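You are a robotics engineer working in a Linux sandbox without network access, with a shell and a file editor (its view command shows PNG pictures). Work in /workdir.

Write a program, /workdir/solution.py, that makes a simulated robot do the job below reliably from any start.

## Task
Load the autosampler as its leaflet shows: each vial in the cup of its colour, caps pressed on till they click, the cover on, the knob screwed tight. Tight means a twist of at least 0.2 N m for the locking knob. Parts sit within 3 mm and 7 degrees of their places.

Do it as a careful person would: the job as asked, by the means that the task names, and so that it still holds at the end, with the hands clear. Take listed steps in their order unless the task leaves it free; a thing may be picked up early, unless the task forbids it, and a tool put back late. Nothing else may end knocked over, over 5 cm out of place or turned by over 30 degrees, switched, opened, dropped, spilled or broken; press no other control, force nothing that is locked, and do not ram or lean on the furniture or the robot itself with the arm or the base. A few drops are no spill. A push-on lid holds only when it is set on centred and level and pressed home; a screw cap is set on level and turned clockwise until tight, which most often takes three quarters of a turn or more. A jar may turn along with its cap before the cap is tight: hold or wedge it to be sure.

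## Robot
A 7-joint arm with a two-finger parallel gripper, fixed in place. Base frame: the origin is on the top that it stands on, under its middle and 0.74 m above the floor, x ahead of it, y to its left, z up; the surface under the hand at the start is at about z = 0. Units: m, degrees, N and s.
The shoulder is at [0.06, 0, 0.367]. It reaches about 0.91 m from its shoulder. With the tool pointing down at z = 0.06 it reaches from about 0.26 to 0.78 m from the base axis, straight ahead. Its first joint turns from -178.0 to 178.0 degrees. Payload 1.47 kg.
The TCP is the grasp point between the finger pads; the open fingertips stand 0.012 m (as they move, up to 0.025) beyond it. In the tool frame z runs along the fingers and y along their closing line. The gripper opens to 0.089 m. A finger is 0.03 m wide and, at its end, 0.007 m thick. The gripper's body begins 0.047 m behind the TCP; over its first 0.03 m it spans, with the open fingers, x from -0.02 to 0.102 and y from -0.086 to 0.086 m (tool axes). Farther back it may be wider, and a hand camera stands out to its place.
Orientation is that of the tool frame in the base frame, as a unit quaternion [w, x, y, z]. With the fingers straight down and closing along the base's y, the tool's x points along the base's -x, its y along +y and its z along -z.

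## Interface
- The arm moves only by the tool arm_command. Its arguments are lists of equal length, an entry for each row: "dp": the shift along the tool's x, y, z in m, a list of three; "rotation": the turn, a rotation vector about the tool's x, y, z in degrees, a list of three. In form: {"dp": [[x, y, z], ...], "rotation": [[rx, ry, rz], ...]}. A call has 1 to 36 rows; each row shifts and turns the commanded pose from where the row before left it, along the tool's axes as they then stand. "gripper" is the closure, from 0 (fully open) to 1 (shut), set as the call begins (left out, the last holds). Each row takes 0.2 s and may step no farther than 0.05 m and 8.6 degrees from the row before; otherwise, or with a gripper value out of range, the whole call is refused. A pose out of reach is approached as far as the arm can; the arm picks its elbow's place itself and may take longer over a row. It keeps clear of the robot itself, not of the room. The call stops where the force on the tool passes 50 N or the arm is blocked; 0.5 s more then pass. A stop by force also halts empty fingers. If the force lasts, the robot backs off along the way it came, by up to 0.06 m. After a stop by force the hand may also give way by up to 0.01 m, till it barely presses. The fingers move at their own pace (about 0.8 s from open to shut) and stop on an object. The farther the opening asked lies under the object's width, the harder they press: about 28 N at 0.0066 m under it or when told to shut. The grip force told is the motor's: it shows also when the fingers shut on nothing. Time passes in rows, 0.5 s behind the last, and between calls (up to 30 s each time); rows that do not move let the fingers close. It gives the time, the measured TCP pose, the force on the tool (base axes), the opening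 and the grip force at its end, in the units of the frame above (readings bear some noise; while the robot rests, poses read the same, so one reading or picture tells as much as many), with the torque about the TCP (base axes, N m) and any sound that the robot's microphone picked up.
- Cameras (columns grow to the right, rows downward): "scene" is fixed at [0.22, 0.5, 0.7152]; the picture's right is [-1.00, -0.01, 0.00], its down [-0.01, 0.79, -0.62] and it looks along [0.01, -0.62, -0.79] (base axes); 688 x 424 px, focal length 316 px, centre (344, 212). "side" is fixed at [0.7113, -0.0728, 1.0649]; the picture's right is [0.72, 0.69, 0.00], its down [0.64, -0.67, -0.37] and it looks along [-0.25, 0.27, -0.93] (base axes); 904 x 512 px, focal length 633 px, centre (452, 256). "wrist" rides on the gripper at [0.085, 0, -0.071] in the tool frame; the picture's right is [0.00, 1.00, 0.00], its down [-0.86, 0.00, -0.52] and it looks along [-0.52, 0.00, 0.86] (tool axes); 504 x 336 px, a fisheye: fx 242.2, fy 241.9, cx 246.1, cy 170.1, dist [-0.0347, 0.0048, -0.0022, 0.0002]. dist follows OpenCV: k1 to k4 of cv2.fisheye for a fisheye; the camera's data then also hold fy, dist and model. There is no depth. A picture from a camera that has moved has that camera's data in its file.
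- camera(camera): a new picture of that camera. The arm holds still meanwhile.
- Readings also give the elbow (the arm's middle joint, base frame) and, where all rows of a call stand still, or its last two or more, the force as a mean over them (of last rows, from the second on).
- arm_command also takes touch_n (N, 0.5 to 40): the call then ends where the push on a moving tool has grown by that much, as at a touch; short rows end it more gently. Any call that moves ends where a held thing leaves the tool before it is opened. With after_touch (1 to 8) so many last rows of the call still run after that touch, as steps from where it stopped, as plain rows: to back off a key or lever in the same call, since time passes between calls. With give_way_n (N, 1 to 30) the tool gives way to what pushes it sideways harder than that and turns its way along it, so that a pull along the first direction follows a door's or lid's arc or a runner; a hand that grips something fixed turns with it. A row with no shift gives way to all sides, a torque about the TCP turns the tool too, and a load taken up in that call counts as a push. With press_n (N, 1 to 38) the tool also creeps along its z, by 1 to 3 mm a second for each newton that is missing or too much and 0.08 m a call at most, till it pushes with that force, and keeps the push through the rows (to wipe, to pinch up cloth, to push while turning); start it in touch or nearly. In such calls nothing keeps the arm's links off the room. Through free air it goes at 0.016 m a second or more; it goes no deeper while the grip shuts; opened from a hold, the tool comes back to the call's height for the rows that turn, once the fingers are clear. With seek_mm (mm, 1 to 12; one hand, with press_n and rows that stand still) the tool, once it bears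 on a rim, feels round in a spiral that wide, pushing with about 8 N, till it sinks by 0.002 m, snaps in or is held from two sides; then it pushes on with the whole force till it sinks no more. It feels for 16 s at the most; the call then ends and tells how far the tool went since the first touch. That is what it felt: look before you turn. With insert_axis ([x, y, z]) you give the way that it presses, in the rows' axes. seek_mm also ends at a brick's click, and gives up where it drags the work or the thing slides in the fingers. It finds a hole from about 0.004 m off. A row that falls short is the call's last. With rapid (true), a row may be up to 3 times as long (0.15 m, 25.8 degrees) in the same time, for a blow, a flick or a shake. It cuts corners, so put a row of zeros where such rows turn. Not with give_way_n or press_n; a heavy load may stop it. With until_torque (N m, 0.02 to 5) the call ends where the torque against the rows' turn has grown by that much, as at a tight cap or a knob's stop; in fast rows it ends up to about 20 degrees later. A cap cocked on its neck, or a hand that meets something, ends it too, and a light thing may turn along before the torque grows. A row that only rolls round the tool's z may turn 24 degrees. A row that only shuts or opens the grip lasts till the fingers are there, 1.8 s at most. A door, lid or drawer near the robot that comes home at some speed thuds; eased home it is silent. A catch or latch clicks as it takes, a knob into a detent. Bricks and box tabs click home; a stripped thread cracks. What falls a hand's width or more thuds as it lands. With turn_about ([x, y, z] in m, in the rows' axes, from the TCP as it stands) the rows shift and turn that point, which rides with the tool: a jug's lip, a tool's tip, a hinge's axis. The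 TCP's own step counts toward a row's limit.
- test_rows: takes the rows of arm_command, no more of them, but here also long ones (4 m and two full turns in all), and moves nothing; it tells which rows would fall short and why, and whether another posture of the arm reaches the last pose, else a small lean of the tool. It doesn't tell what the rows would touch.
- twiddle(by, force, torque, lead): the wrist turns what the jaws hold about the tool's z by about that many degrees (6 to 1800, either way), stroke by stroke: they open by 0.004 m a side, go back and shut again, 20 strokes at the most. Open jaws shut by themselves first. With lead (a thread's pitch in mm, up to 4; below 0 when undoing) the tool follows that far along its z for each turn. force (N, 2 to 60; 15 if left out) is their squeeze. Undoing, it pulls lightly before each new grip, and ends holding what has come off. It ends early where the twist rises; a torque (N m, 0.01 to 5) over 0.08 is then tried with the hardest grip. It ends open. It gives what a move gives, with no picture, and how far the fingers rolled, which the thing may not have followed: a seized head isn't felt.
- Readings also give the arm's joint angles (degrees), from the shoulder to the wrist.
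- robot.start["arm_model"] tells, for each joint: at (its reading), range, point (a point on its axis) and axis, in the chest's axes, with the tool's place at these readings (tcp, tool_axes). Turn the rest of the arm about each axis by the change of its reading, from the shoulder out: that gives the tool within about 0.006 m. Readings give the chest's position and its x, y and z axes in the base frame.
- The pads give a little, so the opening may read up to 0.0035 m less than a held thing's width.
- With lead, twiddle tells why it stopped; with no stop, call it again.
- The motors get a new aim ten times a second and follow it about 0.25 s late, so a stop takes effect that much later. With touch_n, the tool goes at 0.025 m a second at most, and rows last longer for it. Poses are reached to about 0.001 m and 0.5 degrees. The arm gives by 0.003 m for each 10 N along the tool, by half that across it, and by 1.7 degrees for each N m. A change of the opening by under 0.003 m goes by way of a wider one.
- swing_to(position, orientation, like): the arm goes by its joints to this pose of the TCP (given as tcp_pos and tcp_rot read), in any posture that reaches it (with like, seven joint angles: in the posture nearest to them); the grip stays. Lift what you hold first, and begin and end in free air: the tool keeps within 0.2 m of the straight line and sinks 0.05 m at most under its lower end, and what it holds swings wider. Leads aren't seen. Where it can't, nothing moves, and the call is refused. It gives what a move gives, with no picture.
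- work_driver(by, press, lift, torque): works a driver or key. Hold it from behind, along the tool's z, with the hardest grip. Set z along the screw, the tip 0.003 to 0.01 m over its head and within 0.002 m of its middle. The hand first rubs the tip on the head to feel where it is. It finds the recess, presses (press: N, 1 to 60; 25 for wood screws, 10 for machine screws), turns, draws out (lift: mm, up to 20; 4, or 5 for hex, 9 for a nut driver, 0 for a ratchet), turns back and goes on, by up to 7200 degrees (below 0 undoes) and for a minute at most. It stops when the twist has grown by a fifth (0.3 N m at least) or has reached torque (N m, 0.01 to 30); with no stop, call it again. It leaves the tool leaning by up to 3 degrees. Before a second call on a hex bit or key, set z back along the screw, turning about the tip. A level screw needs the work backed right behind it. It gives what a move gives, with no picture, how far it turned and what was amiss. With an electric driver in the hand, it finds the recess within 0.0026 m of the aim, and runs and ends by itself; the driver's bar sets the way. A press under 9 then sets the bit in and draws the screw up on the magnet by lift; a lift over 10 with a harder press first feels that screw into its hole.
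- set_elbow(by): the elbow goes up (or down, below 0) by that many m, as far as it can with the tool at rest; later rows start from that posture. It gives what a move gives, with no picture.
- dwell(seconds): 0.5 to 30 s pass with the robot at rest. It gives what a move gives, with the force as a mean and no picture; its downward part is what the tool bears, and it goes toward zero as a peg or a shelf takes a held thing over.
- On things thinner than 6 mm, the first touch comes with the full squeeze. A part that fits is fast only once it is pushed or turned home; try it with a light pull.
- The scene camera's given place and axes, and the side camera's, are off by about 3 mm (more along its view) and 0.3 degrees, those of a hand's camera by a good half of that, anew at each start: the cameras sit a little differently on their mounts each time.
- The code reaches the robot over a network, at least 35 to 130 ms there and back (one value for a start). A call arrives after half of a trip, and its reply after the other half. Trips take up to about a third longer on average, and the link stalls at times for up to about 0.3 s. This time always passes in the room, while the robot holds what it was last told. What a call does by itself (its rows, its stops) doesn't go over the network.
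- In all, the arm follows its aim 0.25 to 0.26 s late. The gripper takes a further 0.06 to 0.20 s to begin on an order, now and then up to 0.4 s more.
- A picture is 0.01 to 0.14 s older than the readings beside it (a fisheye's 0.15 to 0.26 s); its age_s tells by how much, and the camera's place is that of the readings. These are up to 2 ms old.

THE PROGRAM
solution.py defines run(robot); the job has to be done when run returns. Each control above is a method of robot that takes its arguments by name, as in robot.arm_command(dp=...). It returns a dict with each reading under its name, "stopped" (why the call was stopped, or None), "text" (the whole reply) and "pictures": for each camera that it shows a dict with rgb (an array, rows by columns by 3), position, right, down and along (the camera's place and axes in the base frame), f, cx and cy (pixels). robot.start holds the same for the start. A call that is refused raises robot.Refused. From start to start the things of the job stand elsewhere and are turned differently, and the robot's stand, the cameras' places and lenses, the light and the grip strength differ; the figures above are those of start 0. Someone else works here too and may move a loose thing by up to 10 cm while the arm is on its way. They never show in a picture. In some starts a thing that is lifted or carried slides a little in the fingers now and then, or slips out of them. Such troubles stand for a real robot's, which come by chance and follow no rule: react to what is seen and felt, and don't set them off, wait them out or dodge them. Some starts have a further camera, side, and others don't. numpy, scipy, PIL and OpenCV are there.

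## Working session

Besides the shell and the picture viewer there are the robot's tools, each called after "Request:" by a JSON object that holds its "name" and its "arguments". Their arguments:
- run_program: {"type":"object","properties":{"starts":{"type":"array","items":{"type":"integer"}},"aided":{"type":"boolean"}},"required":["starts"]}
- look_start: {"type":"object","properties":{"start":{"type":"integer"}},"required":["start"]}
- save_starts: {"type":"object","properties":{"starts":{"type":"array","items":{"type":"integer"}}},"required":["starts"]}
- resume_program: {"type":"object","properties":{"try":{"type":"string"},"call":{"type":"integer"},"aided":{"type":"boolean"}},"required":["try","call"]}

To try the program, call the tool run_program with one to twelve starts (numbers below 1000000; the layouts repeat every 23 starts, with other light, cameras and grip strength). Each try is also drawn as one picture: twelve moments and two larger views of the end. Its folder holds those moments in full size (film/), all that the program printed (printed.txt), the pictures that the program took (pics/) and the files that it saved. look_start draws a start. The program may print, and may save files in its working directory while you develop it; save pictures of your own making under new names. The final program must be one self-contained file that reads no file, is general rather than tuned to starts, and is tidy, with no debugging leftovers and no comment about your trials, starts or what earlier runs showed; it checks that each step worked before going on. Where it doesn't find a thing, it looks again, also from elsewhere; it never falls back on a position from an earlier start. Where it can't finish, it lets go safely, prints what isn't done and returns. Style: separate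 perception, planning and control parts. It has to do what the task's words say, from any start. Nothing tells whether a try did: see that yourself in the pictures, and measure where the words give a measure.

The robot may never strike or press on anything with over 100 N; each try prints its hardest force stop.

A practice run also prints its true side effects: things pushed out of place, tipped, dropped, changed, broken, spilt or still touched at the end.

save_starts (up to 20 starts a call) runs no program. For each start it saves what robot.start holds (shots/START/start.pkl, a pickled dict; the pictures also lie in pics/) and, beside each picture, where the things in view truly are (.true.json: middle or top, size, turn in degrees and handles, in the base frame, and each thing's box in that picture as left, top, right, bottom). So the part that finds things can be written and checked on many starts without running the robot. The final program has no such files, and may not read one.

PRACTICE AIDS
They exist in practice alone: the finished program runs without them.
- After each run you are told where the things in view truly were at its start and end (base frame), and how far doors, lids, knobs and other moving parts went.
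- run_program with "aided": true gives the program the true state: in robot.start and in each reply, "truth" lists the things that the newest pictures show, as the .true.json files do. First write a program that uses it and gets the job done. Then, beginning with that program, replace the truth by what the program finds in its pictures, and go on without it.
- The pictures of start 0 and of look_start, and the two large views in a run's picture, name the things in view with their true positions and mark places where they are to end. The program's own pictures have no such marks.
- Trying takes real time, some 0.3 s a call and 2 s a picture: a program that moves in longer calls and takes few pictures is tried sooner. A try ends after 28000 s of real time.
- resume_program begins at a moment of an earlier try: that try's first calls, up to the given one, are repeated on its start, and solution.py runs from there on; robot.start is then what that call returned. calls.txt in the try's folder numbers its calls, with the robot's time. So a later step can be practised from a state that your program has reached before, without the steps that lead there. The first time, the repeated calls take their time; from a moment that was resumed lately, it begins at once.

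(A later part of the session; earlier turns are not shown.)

```bash
cd /workdir; cat dev/p0*.py dev/p1*.py dev/p2*.py
```

```text
"""Load the autosampler as its leaflet shows.

Order of work: carousel onto the drive, each vial into the cup of its colour,
caps pressed on, cover on, knob screwed tight.

Sections: geometry, dimensions, perception, planning, control, the job.
Lengths are in metres, angles in degrees and poses are 4x4 matrices.
"""
import contextlib
import functools
import itertools
from collections import Counter
from dataclasses import dataclass, replace

import cv2
import numpy as np
from scipy.spatial.transform import Rotation

# =============================================================================
# Geometry
# =============================================================================

UP = np.array([0.0, 0.0, 1.0])


def frame(position=(0, 0, 0), rotation=None):
    pose = np.eye(4)
    pose[:3, 3] = position
    if rotation is not None:
        pose[:3, :3] = rotation
    return pose


def turn(x=0.0, y=0.0, z=0.0):
    """Rotation matrix of a rotation vector in degrees."""
    return Rotation.from_rotvec([x, y, z], degrees=True).as_matrix()


def twist(vector):
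    """Pose from a shift and a rotation vector."""
    return frame(vector[:3], turn(*vector[3:]))


def inverse(pose):
    return frame(-pose[:3, :3].T @ pose[:3, 3], pose[:3, :3].T)


def apply(pose, points):
    return np.asarray(points, float) @ pose[:3, :3].T + pose[:3, 3]


def shifted(pose, shift):
    return frame(pose[:3, 3] + shift, pose[:3, :3])


def unit(vectors):
    vectors = np.asarray(vectors, float)
    return vectors / (np.linalg.norm(vectors, axis=-1, keepdims=True) + 1e-12)


def wrap(angle):
    return (angle + 180.0) % 360.0 - 180.0


def bearing(vector):
    return float(np.degrees(np.arctan2(vector[1], vector[0])))


def heading(angle):
    return np.array([np.cos(np.radians(angle)), np.sin(np.radians(angle)), 0.0])


def angle_between(a, b):
    return float(np.degrees(np.arccos(np.clip(unit(a) @ unit(b), -1.0, 1.0))))


def rotation_between(a, b):
    """Rotation vector, in the axes of pose a, that turns a into b."""
    return Rotation.from_matrix(a[:3, :3].T @ b[:3, :3]).as_rotvec(degrees=True)


def between(a, b, share):
    """The pose that lies this share of the way from a to b."""
    return frame(a[:3, 3] + share * (b - a)[:3, 3], a[:3, :3] @ turn(*share * rotation_between(a, b)))


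def level_distance(a, b):
    return float(np.hypot(a[0] - b[0], a[1] - b[1]))


def box_distance(points, low, high):
    beyond = np.maximum(np.array(low) - points, points - np.array(high))
    return np.linalg.norm(np.maximum(beyond, 0.0), axis=-1) + np.minimum(beyond.max(-1), 0.0)


def solid_distance(points, solid):
    x, y, radius, bottom, top = solid
    outward = np.hypot(points[..., 0] - x, points[..., 1] - y) - radius
    beyond = np.maximum(bottom - points[..., 2], points[..., 2] - top)
    return np.hypot(np.maximum(outward, 0), np.maximum(beyond, 0)) + np.minimum(np.maximum(outward, beyond), 0)


def grid(*axes):
    """All combinations of the given coordinates, one point to a row."""
    return np.stack(np.meshgrid(*axes, indexing="ij"), -1).reshape(-1, len(axes))


def spread(reach, step):
    count = int(np.ceil(reach / step))
    return np.arange(-count, count + 1) * step


# =============================================================================
# Dimensions
# =============================================================================

@dataclass(frozen=True, eq=False)
class Shape:
    """A part built of upright cylinders, in a frame at the middle of its foot.

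    solids: (x, y, radius, bottom, top)
    rings: (x, y, radius, height) of the circles that show as edges
    lines: straight edges, each a pair of points
    skin: (radius, height, facing up) of the circles on which its colour is read
    boxes: pairs of opposite corners, for a fixture that is not round
    """
    solids: tuple
    rings: tuple
    lines: tuple = ()
    skin: tuple = ()
    boxes: tuple = ()

    @property
    def radius(self):
        return max(solid[2] for solid in self.solids)

    @property
    def height(self):
        return max((solid[4] for solid in self.solids), default=0.0)


def rectangle(x0, x1, y0, y1, z):
    corners = [(x0, y0, z), (x1, y0, z), (x1, y1, z), (x0, y1, z)]
    return tuple(zip(corners, corners[1:] + corners[:1]))


# The station's frame lies on the bench under the spindle: x runs along the
# tray, y toward the leaflet, and the index pin stands on the -y side.
TRAY = (-0.350, 0.350, -0.200, 0.120)
TRAY_FLOOR, TRAY_LIP, TRAY_LIP_WIDTH = 0.006, 0.010, 0.004
BENCH = (-0.62, 0.62, -0.47, 0.30)
HOUSING_HALF, HOUSING_TOP = 0.085, 0.042
PLATTER_TOP, SPINDLE_TOP = 0.048, 0.144
PIN_Y, PIN_TOP = -0.032, 0.060
LEAFLET_X, LEAFLET_FOOT, LEAFLET_LEAN, LEAFLET_LENGTH = (-0.25, 0.18), 0.15, 28.0, 0.32
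WALL_Y = 0.34

CUP_PLACES = [0.060 * heading(45.0 * k - 90.0) for k in range(8)]
CUP_COLOURS = ("white", "brown", "yellow", "green", "purple", "orange", "teal", "brown")
CAP_COLOURS = ("white", "red", "blue", "blue", "blue", "blue", "blue", "red")
HUES = {"red": 1, "brown": 19, "orange": 20, "yellow": 43, "green": 126, "teal": 181, "blue": 222, "purple": 264}
CUP_FLOOR, CUP_TOP = 0.008, 0.028
HUB_TOP = 0.066
CENTRE_MARK = 0.0042  # radius of the septum in a cap's top and of the hole in the knob's foot

DRIVE = Shape(
    solids=((0, 0, 0.006, PLATTER_TOP, 0.094), (0, 0, 0.004, 0.094, SPINDLE_TOP - 0.001),
            (0, PIN_Y, 0.0027, PLATTER_TOP, PIN_TOP)),
    rings=((0, 0, 0.0491, PLATTER_TOP), (0, PIN_Y, 0.0028, PIN_TOP), (0, -0.079, 0.0036, 0.0436)))
STATION = Shape(
    solids=(), rings=((0, 0, 0.0495, PLATTER_TOP),),
    lines=rectangle(*TRAY, TRAY_FLOOR) + rectangle(-0.083, 0.083, -0.083, 0.083, HOUSING_TOP))
CAROUSEL = Shape(
    solids=((0, 0, 0.0167, CUP_FLOOR, HUB_TOP), (0, 0, 0.078, 0.0, CUP_FLOOR))
    + tuple((x, y, 0.0152, CUP_FLOOR, CUP_TOP) for x, y, _ in CUP_PLACES),
    rings=((0, 0, 0.0167, 0.0656), (0, 0, 0.004, 0.0662), (0, 0, 0.0781, 0.0078))
    + tuple((x, y, r, z) for x, y, _ in CUP_PLACES for r, z in ((0.0152, 0.0279), (0.0111, 0.0275))))
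COVER = Shape(
    solids=((0, 0, 0.0208, 0.004, 0.018), (0, 0, 0.078, 0.0, 0.003)),
    rings=((0, 0, 0.0208, 0.0173), (0, 0, 0.0209, 0.0043), (0, 0, 0.0039, 0.0183), (0, 0, 0.0784, 0.0028)))
VIAL = Shape(
    solids=((0, 0, 0.0111, 0.0, 0.0405), (0, 0, 0.0088, 0.0405, 0.052)),
    rings=((0, 0, 0.0111, 0.0078), (0, 0, 0.0112, 0.040), (0, 0, 0.0089, 0.0513), (0, 0, 0.0112, 0.001)),
    skin=tuple((0.0111, z, False) for z in (0.012, 0.020, 0.028, 0.036)))
VIAL_NECK = ((0.0085, 0.047, False), (0.007, 0.052, True))
CUP_SKIN = ((0.0152, 0.019, False), (0.0132, CUP_TOP, True))
CAP = Shape(
    solids=((0, 0, 0.0118, 0.0, 0.012),),
    rings=((0, 0, 0.0117, 0.00065), (0, 0, 0.0117, 0.01135), (0, 0, CENTRE_MARK, 0.012)),
    skin=((0.0118, 0.006, False), (0.008, 0.012, True)))
KNOB = Shape(
    solids=((0, 0, 0.0147, 0.0, 0.020),),
    rings=((0, 0, 0.0146, 0.00055), (0, 0, 0.0146, 0.01945)),
    skin=((0.0147, 0.010, False), (0.008, 0.020, True)))
HOUSING = Shape(solids=((0, 0, 0.050, HOUSING_TOP, PLATTER_TOP),), rings=(),
                boxes=(((-HOUSING_HALF, -HOUSING_HALF, 0.0), (HOUSING_HALF, HOUSING_HALF, HOUSING_TOP)),))
STAND = Shape(solids=((0, 0, 0.115, 0.0, 0.065), (0.06, 0, 0.06, 0.1, 0.5), (-0.11, 0.17, 0.03, 0.1, 1.0)),
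              rings=(), boxes=(((-0.14, -0.13, 0.065), (0.14, 0.21, 0.10)),))

SHAPES = {"carousel": CAROUSEL, "cover": COVER, "vial": VIAL, "cap": CAP, "knob": KNOB}
KIT = ([("carousel", ""), ("cover", ""), ("knob", "orange")]
       + [("vial", colour) for colour in CUP_COLOURS] + [("cap", colour) for colour in CAP_COLOURS])

# Heights over the bench of each part's foot: where it meets its counterpart, and when it is home.
ENTRY = {"carousel": SPINDLE_TOP, "vial": 0.076, "cap": 0.108, "cover": SPINDLE_TOP, "knob": SPINDLE_TOP}
HOME = {"carousel": PLATTER_TOP, "vial": 0.056, "cap": 0.100, "cover": 0.114, "knob": 0.132}
KNOB_PITCH = 0.00125

# Where each part is gripped: its width there, and the fingertips' height over its foot.
GRIP_WIDTH = {"carousel": 0.0323, "vial": 0.0223, "cap": 0.0235, "cover": 0.0405, "knob": 0.0294}
LOWEST_GRIP = 0.002
GRIP_HEIGHT = {"carousel": 0.0335, "vial": 0.025, "cap": LOWEST_GRIP, "cover": 0.007, "knob": 0.004}
# The hubs of the carousel and the cover are held steadily only across these directions.
HUB_FLATS = np.arange(22.5, 360.0, 45.0)

# The hand, in the tool frame.
CAMERA_MOUNT = frame([0.085, 0.0, -0.071],
                     np.array([[0.0, 1.0, 0.0], [-0.8554, 0.0, -0.518], [-0.518, 0.0, 0.8554]]).T)
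FULL_GAP = 0.089
PAD_HALF_WIDTH = 0.016


def fingertip(gap):
    """How far the fingertips stand beyond the TCP at this opening."""
    return float(np.sqrt(0.055 ** 2 - (gap / 2 - 0.009) ** 2)) - 0.0299


def hand_boxes(gap):
    """The hand as boxes, each a pair of opposite corners."""
    tip, half = fingertip(gap), gap / 2
    finger = [(PAD_HALF_WIDTH, 0.007, tip - 0.022, tip), (PAD_HALF_WIDTH, 0.013, tip - 0.042, tip - 0.021),
              (0.019, 0.020, tip - 0.053, tip - 0.039), (0.019, 0.040, -0.095, tip - 0.053)]
    boxes = []
    for width, thickness, back, front in finger:
        boxes.append([(-width, half, back), (width, half + thickness, front)])
        boxes.append([(-width, -half - thickness, back), (width, -half, front)])
    boxes += [[(-0.021, -0.052, -0.080), (0.032, 0.052, -0.047)],
              [(-0.039, -0.052, -0.170), (0.039, 0.052, -0.080)],
              [(-0.061, -0.030, -0.125), (-0.030, 0.030, -0.075)],
              [(0.035, -0.008, -0.130), (0.085, 0.008, -0.085)],
              [(0.070, -0.018, -0.105), (0.113, 0.018, -0.060)]]
    return np.array(boxes)


# =============================================================================
# Perception: pictures and outline fitting
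# =============================================================================

NO_SHIFT = np.zeros((1, 3))


def sample(image, pixels):
    """Interpolated values of an image at an array of pixel positions."""
    flat = np.asarray(pixels, np.float32).reshape(-1, 2)
    rows = len(flat) // 1024 + 1
    padded = np.zeros((rows * 1024, 2), np.float32)
    padded[:len(flat)] = flat
    values = cv2.remap(image, padded.reshape(rows, 1024, 2), None, cv2.INTER_LINEAR)
    return values.reshape(rows * 1024, -1)[:len(flat)].reshape(np.shape(pixels)[:-1] + image.shape[2:])


def hsv(image):
    """Hue in degrees, saturation and brightness of an image, as three arrays."""
    return np.moveaxis(cv2.cvtColor(np.asarray(image, np.float32), cv2.COLOR_RGB2HSV), -1, 0)


def looks(colour, reading):
    """Whether a hue, saturation and brightness go with a colour's name."""
    hue, saturation, brightness = reading
    if colour == "white":
        return (saturation < 0.25) & (brightness > 0.3)
    return (saturation >= 0.25) & (abs(wrap(hue - HUES[colour])) < (12.0 if HUES[colour] < 60 else 25.0))


def behind_boxes(points, eye, boxes):
    """Whether the line of sight from the eye to each point crosses a box."""
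    way = (points - eye)[:, None, :] + 1e-9
    a, b = (boxes[:, 0] - eye) / way, (boxes[:, 1] - eye) / way
    enter, leave = np.minimum(a, b).max(-1), np.maximum(a, b).min(-1)
    return ((enter < leave) & (enter > 0) & (enter < 1)).any(-1)


def behind_solids(points, eye, solids, margin):
    """Whether the line of sight from each point to the eye crosses a cylinder."""
    if not len(solids):
        return np.zeros(len(points), bool)
    solids = np.asarray(solids, float)
    way = (eye - points)[:, None, :] + 1e-9
    a = (solids[:, 3] - margin - points[:, None, 2]) / way[..., 2]
    b = (solids[:, 4] + margin - points[:, None, 2]) / way[..., 2]
    enter, leave = np.maximum(np.minimum(a, b), 0.0), np.minimum(np.maximum(a, b), 1.0)
    offset = points[:, None, :2] - solids[:, :2]
    nearest = np.clip(-(offset * way[..., :2]).sum(-1) / (way[..., :2] ** 2).sum(-1), enter, leave)
    miss = np.linalg.norm(offset + nearest[..., None] * way[..., :2], axis=-1)
    return ((enter < leave) & (miss < solids[:, 2] + margin)).any(-1)


class View:
    """One picture with its camera. A wrist picture also knows the hand in it."""

    def __init__(self, picture, gap=None, mount_error=np.eye(4)):
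        axes = np.array([picture["right"], picture["down"], picture["along"]], float).T
        self.given = frame(picture["position"], Rotation.from_matrix(axes).as_matrix())
        self.pose = self.given @ mount_error
        self.focal = np.array([picture["f"], picture.get("fy", picture["f"])], float)
        self.centre = np.array([picture["cx"], picture["cy"]], float)
        self.lens = np.array(picture["dist"], float) if picture.get("model") == "fisheye" else None
        self.rgb = np.asarray(picture["rgb"], np.float32)
        self.gap = gap
        self._tints = {}

    @property
    def eye(self):
        return self.pose[:3, 3]

    @property
    def tool(self):
        return self.given @ inverse(CAMERA_MOUNT)

    def _distort(self, angle):
        return 1.0 + np.polyval(np.append(self.lens[::-1], 0.0), angle ** 2)

    def project(self, points, pose=None):
        local = apply(inverse(self.pose if pose is None else pose), points)
        if self.lens is None:
            return local[..., :2] / np.maximum(local[..., 2:], 1e-3) * self.focal + self.centre
        radial = np.hypot(local[..., 0], local[..., 1]) + 1e-12
        angle = np.minimum(np.arctan2(radial, local[..., 2]), 1.5)
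        return local[..., :2] * (angle * self._distort(angle) / radial)[..., None] * self.focal + self.centre

    def project_shifted(self, points, shifts):
        """Pixels of the points for each of some small shifts."""
        probes = self.project(points + 0.001 * np.eye(4, 3, -1)[:, None])
        return probes[0] + np.tensordot(shifts / 0.001, probes[1:] - probes[0], 1)

    def rays(self, pixels):
        flat = (np.asarray(pixels, float) - self.centre) / self.focal
        radial = np.linalg.norm(flat, axis=-1, keepdims=True) + 1e-12
        if self.lens is None:
            angle = np.arctan(radial)
        else:
            angle = radial
            for _ in range(5):
                angle = radial / self._distort(angle)
        return np.concatenate([flat / radial * np.sin(angle), np.cos(angle)], -1) @ self.pose[:3, :3].T

    def on_plane(self, pixels, height):
        """Where the pixels' rays meet a level plane; far away if they point upward."""
        rays = self.rays(pixels)
        return self.eye + rays * (height - self.eye[2]) / np.minimum(rays[..., 2:], -1e-3)

    def pixel_size(self, point):
        return float(np.linalg.norm(point - self.eye) / self.focal[0])

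    def in_frame(self, pixels):
        rows, columns = self.rgb.shape[:2]
        inside = ((pixels > 3) & (pixels < (columns - 4, rows - 4))).all(-1)
        if self.lens is not None:
            inside &= np.linalg.norm(pixels - (columns / 2, rows / 2), axis=-1) < 0.475 * columns
        return inside

    def sees(self, points, margin=0.002):
        """Whether points are in the frame and not behind the hand, grown by the margin."""
        seen = self.in_frame(self.project(points))
        if self.gap is not None:
            to_tool = inverse(self.tool)
            boxes = hand_boxes(self.gap)[:9] + np.array([-margin, margin])[:, None]
            seen &= ~behind_boxes(apply(to_tool, points), apply(to_tool, self.eye), boxes)
        return seen

    def white(self):
        """The colour of the light, from the pale and nearly grey pixels."""
        colours = self.rgb[::4, ::4].reshape(-1, 3)
        brightness = colours.mean(1)
        grey = colours[np.ptp(colours, axis=1) <= np.maximum(0.3 * brightness, 8.0)]
        return np.median(grey[grey.mean(1) >= np.percentile(grey.mean(1), 80)], 0) + 1.0

    def tint(self, colour):
        """An image that is 1 where the picture has this colour, and 0 elsewhere."""
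        if colour not in self._tints:
            smooth = cv2.GaussianBlur(self.rgb, (0, 0), 0.8) + 2.0
            self._tints[colour] = looks(colour, hsv(smooth / self.white)).astype(np.float32)
        return self._tints[colour]

    def gradients(self):
        smooth = cv2.GaussianBlur(self.rgb, (0, 0), 0.6)
        return [cv2.Scharr(smooth, -1, dx, 1 - dx) / 32.0 for dx in (1, 0)]

    def edge_field(self):
        """Edge direction as a doubled-angle vector, of length 1 on any clear edge."""
        gx, gy = self.gradients
        xx, yy, xy = (gx * gx).sum(-1), (gy * gy).sum(-1), (gx * gy).sum(-1)
        floor = max(8.0 * float(np.percentile((xx + yy)[self.rgb.sum(-1) > 60], 35)), 6.0)
        return np.dstack([xx - yy, 2 * xy]) / (xx + yy + floor)[..., None]

    def clutter(self):
        """How much edge of all directions lies round each pixel: high at small things, low along lines."""
        length = cv2.GaussianBlur(np.linalg.norm(self.edge_field, axis=-1), (0, 0), 6.0)
        return length - np.linalg.norm(cv2.GaussianBlur(self.edge_field, (0, 0), 6.0), axis=-1)


def contour(shape, eye, spacing):
    """Points and tangents of the edges that a shape shows to an eye in its frame."""
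    points, tangents = [], []
    for x, y, radius, z in shape.rings:
        angles = np.linspace(0, 2 * np.pi, int(np.clip(6.3 * radius / spacing, 10, 90)), endpoint=False)
        outward = np.stack([np.cos(angles), np.sin(angles), 0 * angles], -1)
        points.append((x, y, z) + radius * outward)
        tangents.append(np.cross(UP, outward))
    lines = list(shape.lines)
    for x, y, radius, bottom, top in shape.solids:
        distance = level_distance(eye, (x, y))
        if distance > 1.5 * radius and top - bottom > 0.009:
            for side in (-1, 1):
                angle = bearing(eye[:2] - (x, y)) + side * np.degrees(np.arccos(radius / distance))
                foot = (x, y, 0.0) + radius * heading(angle)
                lines.append((foot + bottom * UP, foot + top * UP))
    for start, end in np.array(lines, float).reshape(-1, 2, 3):
        seen_length = np.linalg.norm(np.cross(end - start, unit(eye - start)))
        count = int(min(seen_length / spacing, 40))
        points.append(start + ((np.arange(count) + 0.5) / max(count, 1))[:, None] * (end - start))
        tangents.append(np.tile(unit(end - start), (count, 1)))
    points, tangents = np.concatenate(points), np.concatenate(tangents)
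    shown = ~behind_solids(points, eye, shape.solids, -0.0008)
    return points[shown], tangents[shown]


def unobstructed(view, points, others, held=False):
    """Which points show in a view, given the other (shape, pose) pairs around."""
    shown = view.sees(points, -0.002 if held else 0.002)
    for shape, pose in others:
        local, eye = apply(inverse(pose), points), apply(inverse(pose), view.eye)
        shown &= ~behind_solids(local, eye, shape.solids, 0.001)
        if shape.boxes:
            shown &= ~behind_boxes(local, eye, np.array(shape.boxes))
    return shown


def outline(shape, pose, view, others=(), held=False):
    """The visible edge points of a shape, their normals in the picture, and the visible share."""
    spacing = 2.5 * view.pixel_size(apply(pose, shape.height / 2 * UP))
    points, tangents = contour(shape, apply(inverse(pose), view.eye), spacing)
    shown = unobstructed(view, apply(pose, points), others, held)
    points, tangents = points[shown], tangents[shown]
    along = unit(view.project(apply(pose, points + 1e-4 * tangents)) - view.project(apply(pose, points)))
    return points, along[:, ::-1] * (1, -1), float(shown.mean())


def edge_agreement(view, pixels, normals):
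    """How well the picture's edges follow an outline: 1 for a full match, 0 for none."""
    doubled = np.stack([normals[:, 0] ** 2 - normals[:, 1] ** 2, 2 * normals[:, 0] * normals[:, 1]], -1)
    return (sample(view.edge_field, pixels) * doubled).sum(-1).mean(-1)


def match(shape, pose, views, shifts=NO_SHIFT, others=(), held=False):
    """Edge agreement of a shape for each shift, averaged over the views that show it."""
    total, weights = np.zeros(len(shifts)), 0.0
    for view in views:
        points, normals, share = outline(shape, pose, view, others, held)
        if share > (0.12 if held else 0.3) and len(points) > 8:
            weight = share * np.sqrt(len(points))
            total += weight * edge_agreement(view, view.project_shifted(apply(pose, points), shifts), normals)
            weights += weight
    return total / max(weights, 1e-9)


def skin_points(skin, pose, view, others):
    """The points of a skin that face a camera and show in its picture."""
    outward = np.array([heading(angle) for angle in range(0, 360, 15)])
    points = apply(pose, np.concatenate([radius * outward + z * UP for radius, z, _ in skin]))
    normals = np.concatenate([np.tile(UP, (24, 1)) if up else outward for _, _, up in skin]) @ pose[:3, :3].T
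    return points[((unit(view.eye - points) * normals).sum(1) > 0.35) & unobstructed(view, points, others)]


def colour_share(shape, pose, views, colour, shifts=NO_SHIFT, others=()):
    """How much of a shape's skin shows in a colour, for each shift."""
    hits = [sample(view.tint(colour), view.project_shifted(skin_points(shape.skin, pose, view, others), shifts))
            for view in views]
    return sum(hit.sum(-1) for hit in hits) / max(sum(hit.shape[-1] for hit in hits), 1)


def nearest_edges(view, pixels, normals, reach):
    """Offset to the best edge along each normal, in pixels, and a weight for it."""
    steps = spread(reach + 0.5, 0.25)
    probes = pixels[:, None] + steps[:, None] * normals[:, None]
    gx, gy = (sample(image, probes) for image in view.gradients)
    nx, ny = normals[:, None, :1], normals[:, None, 1:]
    across = np.linalg.norm(gx * nx + gy * ny, axis=-1)
    along = np.linalg.norm(gx * ny - gy * nx, axis=-1)
    before, middle, after = across[:, :-4], across[:, 2:-2], across[:, 4:]
    peaks = (middle >= before) & (middle >= after) & (middle > 1.5 * along[:, 2:-2])
    merit = peaks * np.sqrt(middle) * np.exp(-(steps[2:-2] / reach) ** 2)
    at = np.arange(len(pixels)), merit.argmax(1)
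    bend = np.minimum(before[at] - 2 * middle[at] + after[at], -1e-6)
    offset = steps[2:-2][at[1]] + np.clip(0.25 * (before[at] - after[at]) / bend, -0.5, 0.5)
    return offset, peaks[at] * middle[at] / (middle[at] + 6.0)


@dataclass
class Unknown:
    """A shape whose pose is sought. Each row of play is a twist by which it may be off."""
    shape: Shape
    pose: np.ndarray
    play: np.ndarray
    others: tuple = ()
    held: bool = False


def play(x=0.0, y=0.0, z=0.0, roll=0.0, pitch=0.0, yaw=0.0):
    rows = np.diag([x, y, z, roll, pitch, yaw])
    return rows[rows.any(1)]


MOUNT_PLAY = play(0.002, 0.002, 0.002, 0.2, 0.2, 0.2)


def fit(unknowns, views, mount_play=play(), reaches=(3.0, 2.0, 1.5, 1.2)):
    """Move the unknowns, and the camera on its mount, until the outlines lie on the edges."""
    starts, cameras = [u.pose for u in unknowns], [view.pose for view in views]
    plays = [u.play for u in unknowns] + [mount_play]
    cuts = np.cumsum([len(rows) for rows in plays])

    def moves(values):
        return [twist(part @ rows) for part, rows in zip(np.split(values, cuts[:-1]), plays)]

    def misses(values, pairs):
        *own, mount = moves(values)
        return np.concatenate([
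            ((views[v].project(apply(starts[k] @ own[k], points), cameras[v] @ mount) - edges) * normals).sum(1)
            for k, v, points, normals, edges, _ in pairs])

    values = np.zeros(cuts[-1])
    for reach in reaches:
        pairs = []
        for (k, unknown), (v, view) in itertools.product(enumerate(unknowns), enumerate(views)):
            points, normals, _ = outline(unknown.shape, unknown.pose, view, unknown.others, unknown.held)
            if len(points) > 5:
                pixels = view.project(apply(unknown.pose, points))
                offsets, weights = nearest_edges(view, pixels, normals, reach)
                pairs.append((k, v, points, normals, pixels + offsets[:, None] * normals, weights))
        if not pairs:
            return
        miss, strength = misses(values, pairs), np.concatenate([pair[-1] for pair in pairs])
        slopes = np.stack([misses(values + 0.01 * row, pairs) - miss for row in np.eye(len(values))], 1) / 0.01
        step = np.zeros_like(values)
        for _ in range(5):
            weights = strength / (1 + ((miss + slopes @ step) / (0.35 * reach)) ** 2)
            weighted = slopes.T * weights
            step = -np.linalg.solve(weighted @ slopes + np.eye(len(values)), weighted @ miss + values)
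        values = values + step
        *own, mount = moves(values)
        for unknown, start, move in zip(unknowns, starts, own):
            unknown.pose = start @ move
        for view, camera in zip(views, cameras):
            view.pose = camera @ mount


def refine(shape, pose, views, rows, others=(), held=False):
    unknown = Unknown(shape, pose, rows, others, held)
    fit([unknown], views)
    return unknown.pose


def slide(shape, pose, views, reach, others=(), colour=""):
    """The level shift of a shape, within reach, that matches the views best; also in colour, if one is given."""
    step = max(1.2 * min(view.pixel_size(pose[:3, 3]) for view in views), reach / 20)
    shifts = grid(spread(reach, step), spread(reach, step), [0.0])
    scores = match(shape, pose, views, shifts, others)
    if colour:
        scores *= colour_share(shape, pose, views, colour, shifts, others)
    return shifted(pose, shifts[scores.argmax()]), float(scores.max())


def rough_station(views):
    """Where the dark tray with its white housing best explains the pictures."""
    cell, half = 0.008, 55
    xs, ys = np.arange(-0.7, 1.45, cell), np.arange(-1.3, 1.3, cell)
    points = grid(xs, ys, [0.02])
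    evidence = np.zeros(len(points), np.float32)
    for view in views:
        seen = view.sees(points)
        colours = sample(cv2.GaussianBlur(view.rgb, (0, 0), 1.0), view.project(points[seen])) + 5.0
        brightness = colours.mean(1)
        light = brightness > np.percentile(brightness, 75)
        balanced = colours / np.median(colours[light] / brightness[light, None], 0)
        grey = np.exp(-(np.ptp(balanced, axis=1) / brightness / 0.2) ** 2)
        evidence[seen] += grey * np.tanh(3.0 * np.log(brightness / (0.55 * np.median(brightness[light]))))
    evidence = evidence.reshape(len(xs), len(ys))
    offsets = grid(spread(half * cell, cell), spread(half * cell, cell), [0.0])
    distance = np.hypot(points[:, 0], points[:, 1]).reshape(evidence.shape)
    best = (-np.inf, None)
    for yaw in np.arange(0.0, 360.0, 3.0):
        x, y, _ = (offsets @ turn(z=yaw)).T
        beyond = np.maximum.reduce([TRAY[0] - x, x - TRAY[1], TRAY[2] - y, y - TRAY[3]])
        template = np.where(beyond < 0, -1.0, (beyond < 0.05) * 1.0)
        template[np.maximum(abs(x), abs(y)) < HOUSING_HALF] = 3.0
        side = int(np.sqrt(len(template)))
        scores = cv2.filter2D(evidence, -1, template.reshape(side, side).astype(np.float32),
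                              borderType=cv2.BORDER_CONSTANT)
        scores[(distance < 0.25) | (distance > 0.9)] = -np.inf
        i, j = np.unravel_index(scores.argmax(), scores.shape)
        if scores[i, j] > best[0]:
            best = (scores[i, j], frame([xs[i], ys[j], 0.0], turn(z=yaw)))
    return best[1]
```

```bash
cd /workdir; cat dev/p3*.py
```

```text
# =============================================================================
# Perception: finding the parts
# =============================================================================

FAINT_MATCH, FAIR_MATCH, CLOSE_MATCH, GOOD_MATCH, SURE_MATCH = 0.18, 0.30, 0.38, 0.50, 0.80


@dataclass(eq=False)
class Part:
    kind: str
    pose: np.ndarray
    score: float = 1.0
    colour: str = ""

    def __str__(self):
        return f"{self.colour} {self.kind}".strip()

    @property
    def shape(self):
        return SHAPES[self.kind]

    @property
    def label(self):
        return self.kind, self.colour

    @property
    def middle(self):
        return apply(self.pose, self.shape.height / 2 * UP)

    @property
    def lean(self):
        """0 if it stands, 90 if it lies on its side, 180 if it is upside down."""
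        return 90.0 * round(angle_between(self.pose[:3, 2], UP) / 90.0)

    @property
    def vivid(self):
        """Whether its colour sets it off from the bench."""
        return self.colour in HUES

    def distance_to(self, points):
        local = apply(inverse(self.pose), points)
        return np.min([solid_distance(local, solid) for solid in self.shape.solids], 0)

    def apart_from(self, others):
        return all(min(other.distance_to(self.middle), self.distance_to(other.middle)) > 0.004 for other in others)


def solids_of(parts, near=None):
    """(shape, pose) pairs of the parts, or of those that are close to a point."""
    return [(part.shape, part.pose) for part in parts if near is None or part.distance_to(near) < 0.1]


def fixtures(station):
    return [(HOUSING, station), (DRIVE, station), (STAND, np.eye(4))]


def floor_under(station, points, parts=()):
    """Height of what a thing stands on: the bench, the tray, the housing, or the cover if it is among the parts."""
    x, y, _ = apply(inverse(station), points).T
    on_tray = (x > TRAY[0]) & (x < TRAY[1]) & (y > TRAY[2]) & (y < TRAY[3])
    floor = np.select([np.maximum(abs(x), abs(y)) < HOUSING_HALF, on_tray], [HOUSING_TOP, TRAY_FLOOR], 0.0)
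    for part in parts:
        if part.kind == "cover":
            _, _, radius, _, top = COVER.solids[1]
            over = np.linalg.norm((points - part.middle)[..., :2], axis=-1) < radius
            floor = np.where(over, part.pose[2, 3] + top, floor)
    return floor


def on_floor(station, point, parts=()):
    return np.array([point[0], point[1], float(floor_under(station, point, parts))])


def resting(shape, spot, lean=0.0, yaw=0.0):
    """Pose of a shape over a spot on the floor; on its side, its top points toward yaw."""
    rise = shape.radius if lean == 90.0 else shape.height / 2
    return frame(spot + rise * UP, turn(z=yaw) @ turn(y=lean)) @ frame(-shape.height / 2 * UP)


def propped(shape, spot, slant, way, yaw):
    """Pose of a plate whose rim touches the tray toward a way, while its other side is propped up."""
    rise = TRAY_FLOOR + shape.radius * np.sin(np.radians(slant))
    return frame([spot[0], spot[1], rise], turn(*slant * heading(way + 90.0)) @ turn(z=yaw))


def floor_play(part, reach=0.002):
    """The ways in which a part can move while it rests on the floor."""
    to_part = part.pose[:3, :3].T
    rows = [np.r_[to_part @ (reach * way), 0, 0, 0] for way in np.eye(3)[:2]]
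    if part.lean == 90.0 or part.kind == "carousel":
        rows.append(np.r_[0, 0, 0, to_part @ (5.0 * UP)])
    return np.array(rows)


def nearest_views(views, point, count=5):
    showing = [view for view in views if view.sees(point[None])[0]]
    return sorted(showing, key=lambda view: view.pixel_size(point))[:count]


def skin_colour(skin, pose, views, others=()):
    """Hue, saturation and brightness of a skin; not numbers if it does not show."""
    colours = [colour for view in nearest_views(views, pose[:3, 3] + 0.01 * UP)
               for colour in sample(view.rgb, view.project(skin_points(skin, pose, view, others))) / view.white]
    return hsv([[np.median(colours, 0)]])[:, 0, 0] if colours else np.full(3, np.nan)


def colour_of(part, views, others):
    """The name of a small part's colour, or None if the kit has no such part."""
    reading = skin_colour(part.shape.skin, part.pose, views, others)
    names = {colour for kind, colour in KIT if kind == part.kind and looks(colour, reading)}
    if names >= {"brown", "orange"}:
        return "brown" if skin_colour(VIAL_NECK, part.pose, views, others)[1] > 0.22 else "orange"
    return min(names, key=lambda name: abs(wrap(reading[0] - HUES.get(name, 0))), default=None)


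def turned_to_white(carousel, views, others=()):
    """The carousel's pose turned by whole cups so that their colours agree, and how many do."""
    readings = [skin_colour(CUP_SKIN, carousel @ frame(place), views, others) for place in CUP_PLACES]
    counts = [sum(looks(colour, readings[(k + first) % 8]) for k, colour in enumerate(CUP_COLOURS))
              for first in range(8)]
    return carousel @ frame(rotation=turn(z=45.0 * np.argmax(counts))), max(counts)


class Search:
    """Looks for parts on the floor round a point, in a set of views.

    A fit is marked down for each like one among the doubted parts, which have led to trouble.
    """
    CELL = 0.004

    def __init__(self, views, station, known, middle, reach, doubted=()):
        self.views, self.station, self.known, self.doubted = views, station, list(known), doubted
        steps = spread(reach, self.CELL)
        self.points = middle * (1, 1, 0) + grid(steps, steps, [0.0])
        self.points[:, 2] = floor_under(station, self.points, known)

    def _evidence(self, colour=""):
        """A map of how much the views hint at a small thing over each point, or at one of a colour."""
        x, y, _ = apply(inverse(self.station), self.points).T
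        free = (x > BENCH[0]) & (x < BENCH[1]) & (y > BENCH[2]) & (y < BENCH[3])
        free &= (y < LEAFLET_FOOT) | (x < LEAFLET_X[0]) | (x > LEAFLET_X[1])
        free &= solid_distance(self.points, STAND.solids[0]) > 0.01
        probes, total, weights = self.points + 0.012 * UP, np.zeros(len(free)), np.zeros(len(free))
        for view in self.views:
            distance = np.linalg.norm(probes - view.eye, axis=1)
            near = np.flatnonzero(free & (distance < 0.55))
            near = near[unobstructed(view, probes[near], fixtures(self.station) + solids_of(self.known))]
            image = view.clutter * view.tint(colour) if colour else view.clutter
            total[near] += sample(image, view.project(probes[near])) / distance[near] ** 3
            weights[near] += 1.0 / distance[near] ** 3
        return (total / np.maximum(weights, 1e-9)).reshape(int(np.sqrt(len(total))), -1)

    def _spots(self, evidence, least, spacing, blur=1e-6, most=None):
        """The highest peaks of a map, beside the known parts."""
        values, spots = cv2.GaussianBlur(evidence, (0, 0), blur / self.CELL).ravel(), []
        left = np.flatnonzero(values > least)
        left = left[np.argsort(-values[left])]
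        for part in self.known:
            left = left[part.distance_to(self.points[left] + 0.02 * UP * (part.kind == "cover")) > 0.006]
        while len(left) and len(spots) != most:
            spots.append(self.points[left[0]])
            left = left[np.linalg.norm((self.points[left] - spots[-1])[:, :2], axis=1) > spacing]
        return spots

    def _others(self, spot):
        return fixtures(self.station) + solids_of(self.known, spot)

    def _try_at(self, spot, kind, colour="", lean=0.0, yaws=(0.0,), reach=0.012):
        """The best fit of a part that rests near a spot."""
        shape, views = SHAPES[kind], nearest_views(self.views, spot + 0.012 * UP)
        if not views:
            return Part(kind, frame(spot), 0.0)
        fits = (slide(shape, resting(shape, spot, lean, yaw), views, reach, self._others(spot), colour) for yaw in yaws)
        part = Part(kind, *max(fits, key=lambda found: found[1]), colour)
        found = on_floor(self.station, part.middle, self.known)
        if abs(found[2] - spot[2]) > 0.001 and reach > 0.008:
            return self._try_at(found, kind, colour, lean, yaws, 0.008)
        return part

    def _polish(self, part):
        views, others = nearest_views(self.views, part.middle), self._others(part.middle)
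        part.pose = refine(part.shape, part.pose, views, floor_play(part), others)
        part.score = float(match(part.shape, part.pose, views, others=others)[0])
        if part.colour and views:
            part.score *= float(colour_share(part.shape, part.pose, views, part.colour, others=others)[0])
        if part.kind == "carousel":
            part.pose, agreeing = turned_to_white(part.pose, views, others)
            part.score *= agreeing >= 5
        part.score *= 0.8 ** sum((other.kind, other.lean) == (part.kind, part.lean) and not other.apart_from([part])
                                 for other in self.doubted)
        return part

    def _fits(self, spots, kind, **range_of_poses):
        fits = (self._try_at(spot, kind, **range_of_poses) for spot in spots)
        return [self._polish(part) for part in fits if part.score > FAINT_MATCH]

    def _propped_fits(self, spots, kind, yaws):
        """Fits of a large part that has come to rest on the drive or on a small part, or leans on one."""
        shape, fits = SHAPES[kind], []
        for spot in spots:
            views, others = nearest_views(self.views, spot + 0.03 * UP), self._others(spot)
            ways = bearing(spot - self.station[:3, 3]) + spread(45.0, 22.5)
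            poses = [frame(spot + rise * UP, turn(z=yaw)) for rise, yaw in grid((0.006, 0.018), yaws)]
            poses += [propped(shape, spot, *angles) for angles in grid((12.0, 18.0, 24.0, 30.0), ways, yaws)]
            rough = [slide(shape, pose, views, 0.04, others) for pose in poses if views]
            for pose, _ in sorted(rough, key=lambda found: -found[1])[:5]:
                for _ in range(3):
                    pose = refine(shape, pose, views, play(0.005, 0.005, 0.005, 5.0, 5.0, 5.0), others)
                fits.append(self._polish(Part(kind, pose)))
        return fits

    def _large_fits(self, spots, kind, yaws, reach):
        fits = self._fits(spots, kind, yaws=yaws, reach=reach)
        if not any(part.score > GOOD_MATCH for part in fits):
            fits += [part for part in self._propped_fits(spots[:12], kind, yaws) if part.score > GOOD_MATCH]
        return fits

    def _accept(self, fits, wanted, least):
        """Take the best fits that are wanted and leave each other room."""
        fits, likely = sorted(fits, key=lambda fitted: -fitted.score), list(self.known)
        for part in fits:
            if part.score > FAIR_MATCH and part.apart_from(likely):
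                likely.append(part)
        for part in fits:
            if part.score > (FAINT_MATCH if part.vivid else least) and part.apart_from(self.known):
                if part.shape.skin:
                    others = solids_of([other for other in likely if part.apart_from([other])], part.middle)
                    part.colour = colour_of(part, self.views, fixtures(self.station) + others)
                if part.label in wanted:
                    wanted.remove(part.label)
                    self.known.append(part)

    def find(self, labels, least, sure=SURE_MATCH):
        """The parts with these (kind, colour) labels that show.

        First come the large parts and the small ones that surely stand; the rest are sought by colour, also lying.
        """
        wanted, before, evidence = list(labels), len(self.known), self._evidence()
        if ("carousel", "") in wanted:
            spots = self._spots(evidence, 0.1, 0.04, blur=0.03, most=4)
            self._accept(self._large_fits(spots, "carousel", np.arange(0.0, 45.0, 7.5), 0.03), wanted, FAIR_MATCH)
        if ("cover", "") in wanted:
            spots = self._spots(evidence, 0.2, 0.016)
            self._accept(self._large_fits(spots, "cover", [bearing(self.station[:3, 0])], 0.012), wanted, FAIR_MATCH)
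        spots = self._spots(evidence, 0.32, 0.016)
        self._accept([part for kind in {kind for kind, colour in wanted if colour} for part in self._fits(spots, kind)],
                     wanted, sure)
        fits = []
        for kind, colour in {label for label in wanted if label[1]}:
            spots = self._spots(self._evidence(colour), 0.04, 0.025, blur=SHAPES[kind].height / 4, most=16)
            fits += self._fits(spots, kind, colour=colour, reach=0.02)
            fits += self._fits(spots, kind, colour=colour, reach=0.02, lean=90.0, yaws=np.arange(0.0, 360.0, 20.0))
        self._accept(fits, wanted, least)
        return self.known[before:]


def locate_station(rough, views):
    """The station's pose from wrist views round the spindle, which also tell how the camera sits."""
    turned = (rough @ frame(rotation=turn(z=yaw)) for yaw in spread(3.0, 1.5))
    station = max((slide(STATION, pose, views[:1], 0.016) for pose in turned), key=lambda found: found[1])[0]
    station = refine(STATION, station, views[:1], play(0.003, 0.003, yaw=1.5))
    drive = Unknown(DRIVE, station, play(0.003, 0.003, yaw=0.3))
    fit([drive], views, MOUNT_PLAY, reaches=(4.0, 3.0, 3.0, 2.0, 1.5, 1.2, 1.2))
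    return drive.pose, float(match(DRIVE, drive.pose, views)[0])


def calibrate(station, parts, views):
    """Refine the station, the parts and the camera's mount together; gives the station."""
    firm = [part for part in parts if part.kind != "vial" and part.score > 0.4]
    unknowns = [Unknown(DRIVE, station, play(0.002, 0.002, yaw=0.3))]
    unknowns += [Unknown(part.shape, part.pose, floor_play(part), fixtures(station)) for part in firm]
    fit(unknowns, views, MOUNT_PLAY, reaches=(2.0, 1.5, 1.2))
    for part, unknown in zip(firm, unknowns[1:]):
        part.pose = unknown.pose
    return unknowns[0].pose


def refit(part, pose, views, others, reach):
    """The part, fitted near a pose at the same height."""
    seen = replace(part, pose=slide(part.shape, pose, views, reach, others)[0])
    seen.pose = refine(part.shape, seen.pose, views, floor_play(seen), others)
    seen.score = float(match(part.shape, seen.pose, views, others=others)[0])
    return seen


def centre_mark(part, view):
    """How clearly a ring shows in the middle of the end that faces the camera."""
    z = part.shape.height * (apply(inverse(part.pose), view.eye)[2] > 0)
    return float(match(Shape((), ((0, 0, CENTRE_MARK, z),)), part.pose, [view])[0])


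def right_way_round(part, view, others):
    """The part as it was fitted, or end over end if the view tells so."""
    other = replace(part, pose=part.pose @ frame(part.shape.height * UP, turn(x=180.0)))
    if part.kind == "vial":
        other = refit(other, other.pose, [view], others, 0.004)
        return other if part.lean == 90.0 and other.score > part.score + 0.05 else part
    facing = unit(view.eye - part.middle) @ part.pose[:3, 2]
    top_shows = (centre_mark(part, view) > 0.65) == (part.kind == "cap")
    return other if abs(facing) > 0.35 and top_shows != (facing > 0) else part


def confirm(part, view, others, reach=0.005):
    """The part, fitted anew, if the view shows it near where it was; else None."""
    seen = refit(part, part.pose, [view], others, reach)
    if not part.colour:
        return seen if seen.score > FAIR_MATCH else None
    seen = right_way_round(seen, view, others)
    side_shows = 25.0 < angle_between(view.eye - seen.middle, seen.pose[:3, 2]) < 155.0
    colour = colour_of(seen, [view], others) if side_shows or part.kind != "vial" else None
    return seen if seen.score > CLOSE_MATCH and colour in (None, part.colour) else None


def by_colour_alone(part, view, others):
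    """A part that is propped at a slant matches no outline. Gives it, with no score, if its colour shows there."""
    share = colour_share(part.shape, part.pose, [view], part.colour, others=others)[0] if part.vivid else 0.0
    return replace(part, score=0.0) if share > 0.5 else None


def check_held(part, view, others):
    """The pose in the tool frame of a part that the fingers have just closed on, and its match.

    The pads centre it. A small part is better placed by the earlier look from above, unless it has moved.
    """
    held = inverse(view.tool) @ part.pose
    held[1, 3] -= apply(inverse(view.tool), part.middle)[1]
    pose = refine(part.shape, view.tool @ held, [view], floor_play(part, 0.001), others, True)
    score = float(match(part.shape, pose, [view], others=others, held=True)[0])
    if not part.colour or part.lean == 90.0:
        return inverse(view.tool) @ pose, score
    if level_distance(pose[:3, 3], (view.tool @ held)[:3, 3]) > 0.002:
        held = inverse(view.tool) @ pose
    return held @ frame(rotation=turn(z=bearing(held[1, :3]) - 90.0)), score


def measure_held(part, held, view, others):
    """The pose in the tool frame of a held part: as before, unless the view tells that it has slid."""
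    tool = view.tool
    farthest = 0.028 if part.kind == "carousel" else 0.012
    shifts = grid(spread(0.006, 0.0006), [0.0], np.arange(-0.012, farthest, 0.0006))
    doubt = 4.0 * np.linalg.norm(shifts, axis=1)
    best = (-np.inf, held)
    for pitch in spread(24.0, 4.0):
        turned = frame(rotation=turn(y=pitch)) @ held
        scores = match(part.shape, tool @ turned, [view], shifts @ tool[:3, :3].T, others, True)
        scores -= doubt + 0.003 * abs(pitch)
        if scores.max() > best[0]:
            best = (scores.max(), shifted(turned, shifts[scores.argmax()]))
    to_part = best[1][:3, :3].T
    rows = [np.r_[to_part @ shift, 0, 0, 0] for shift in np.diag([0.001, 0.0003, 0.001])]
    rows.append(np.r_[0, 0, 0, to_part @ (0.0, 1.5, 0.0)])
    if part.kind == "carousel":
        rows.append(np.r_[0, 0, 0, 2.0 * UP])
    pose = refine(part.shape, tool @ best[1], [view], np.array(rows), others, True)
    now, before = (match(part.shape, own, [view], others=others, held=True)[0] for own in (pose, tool @ held))
    note("held", part, held, inverse(tool) @ pose, now)
    note("  before", round(before, 2))
    return inverse(tool) @ pose if now > before + 0.15 else held


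def seen_shift(part, before, after):
    """How far a held part's middle has gone across the line of sight; along it, one picture tells little."""
    start, end = (apply(held, part.shape.height / 2 * UP) for held in (before, after))
    return float(np.linalg.norm(np.cross(end - start, unit(start - CAMERA_MOUNT[:3, 3]))))
```

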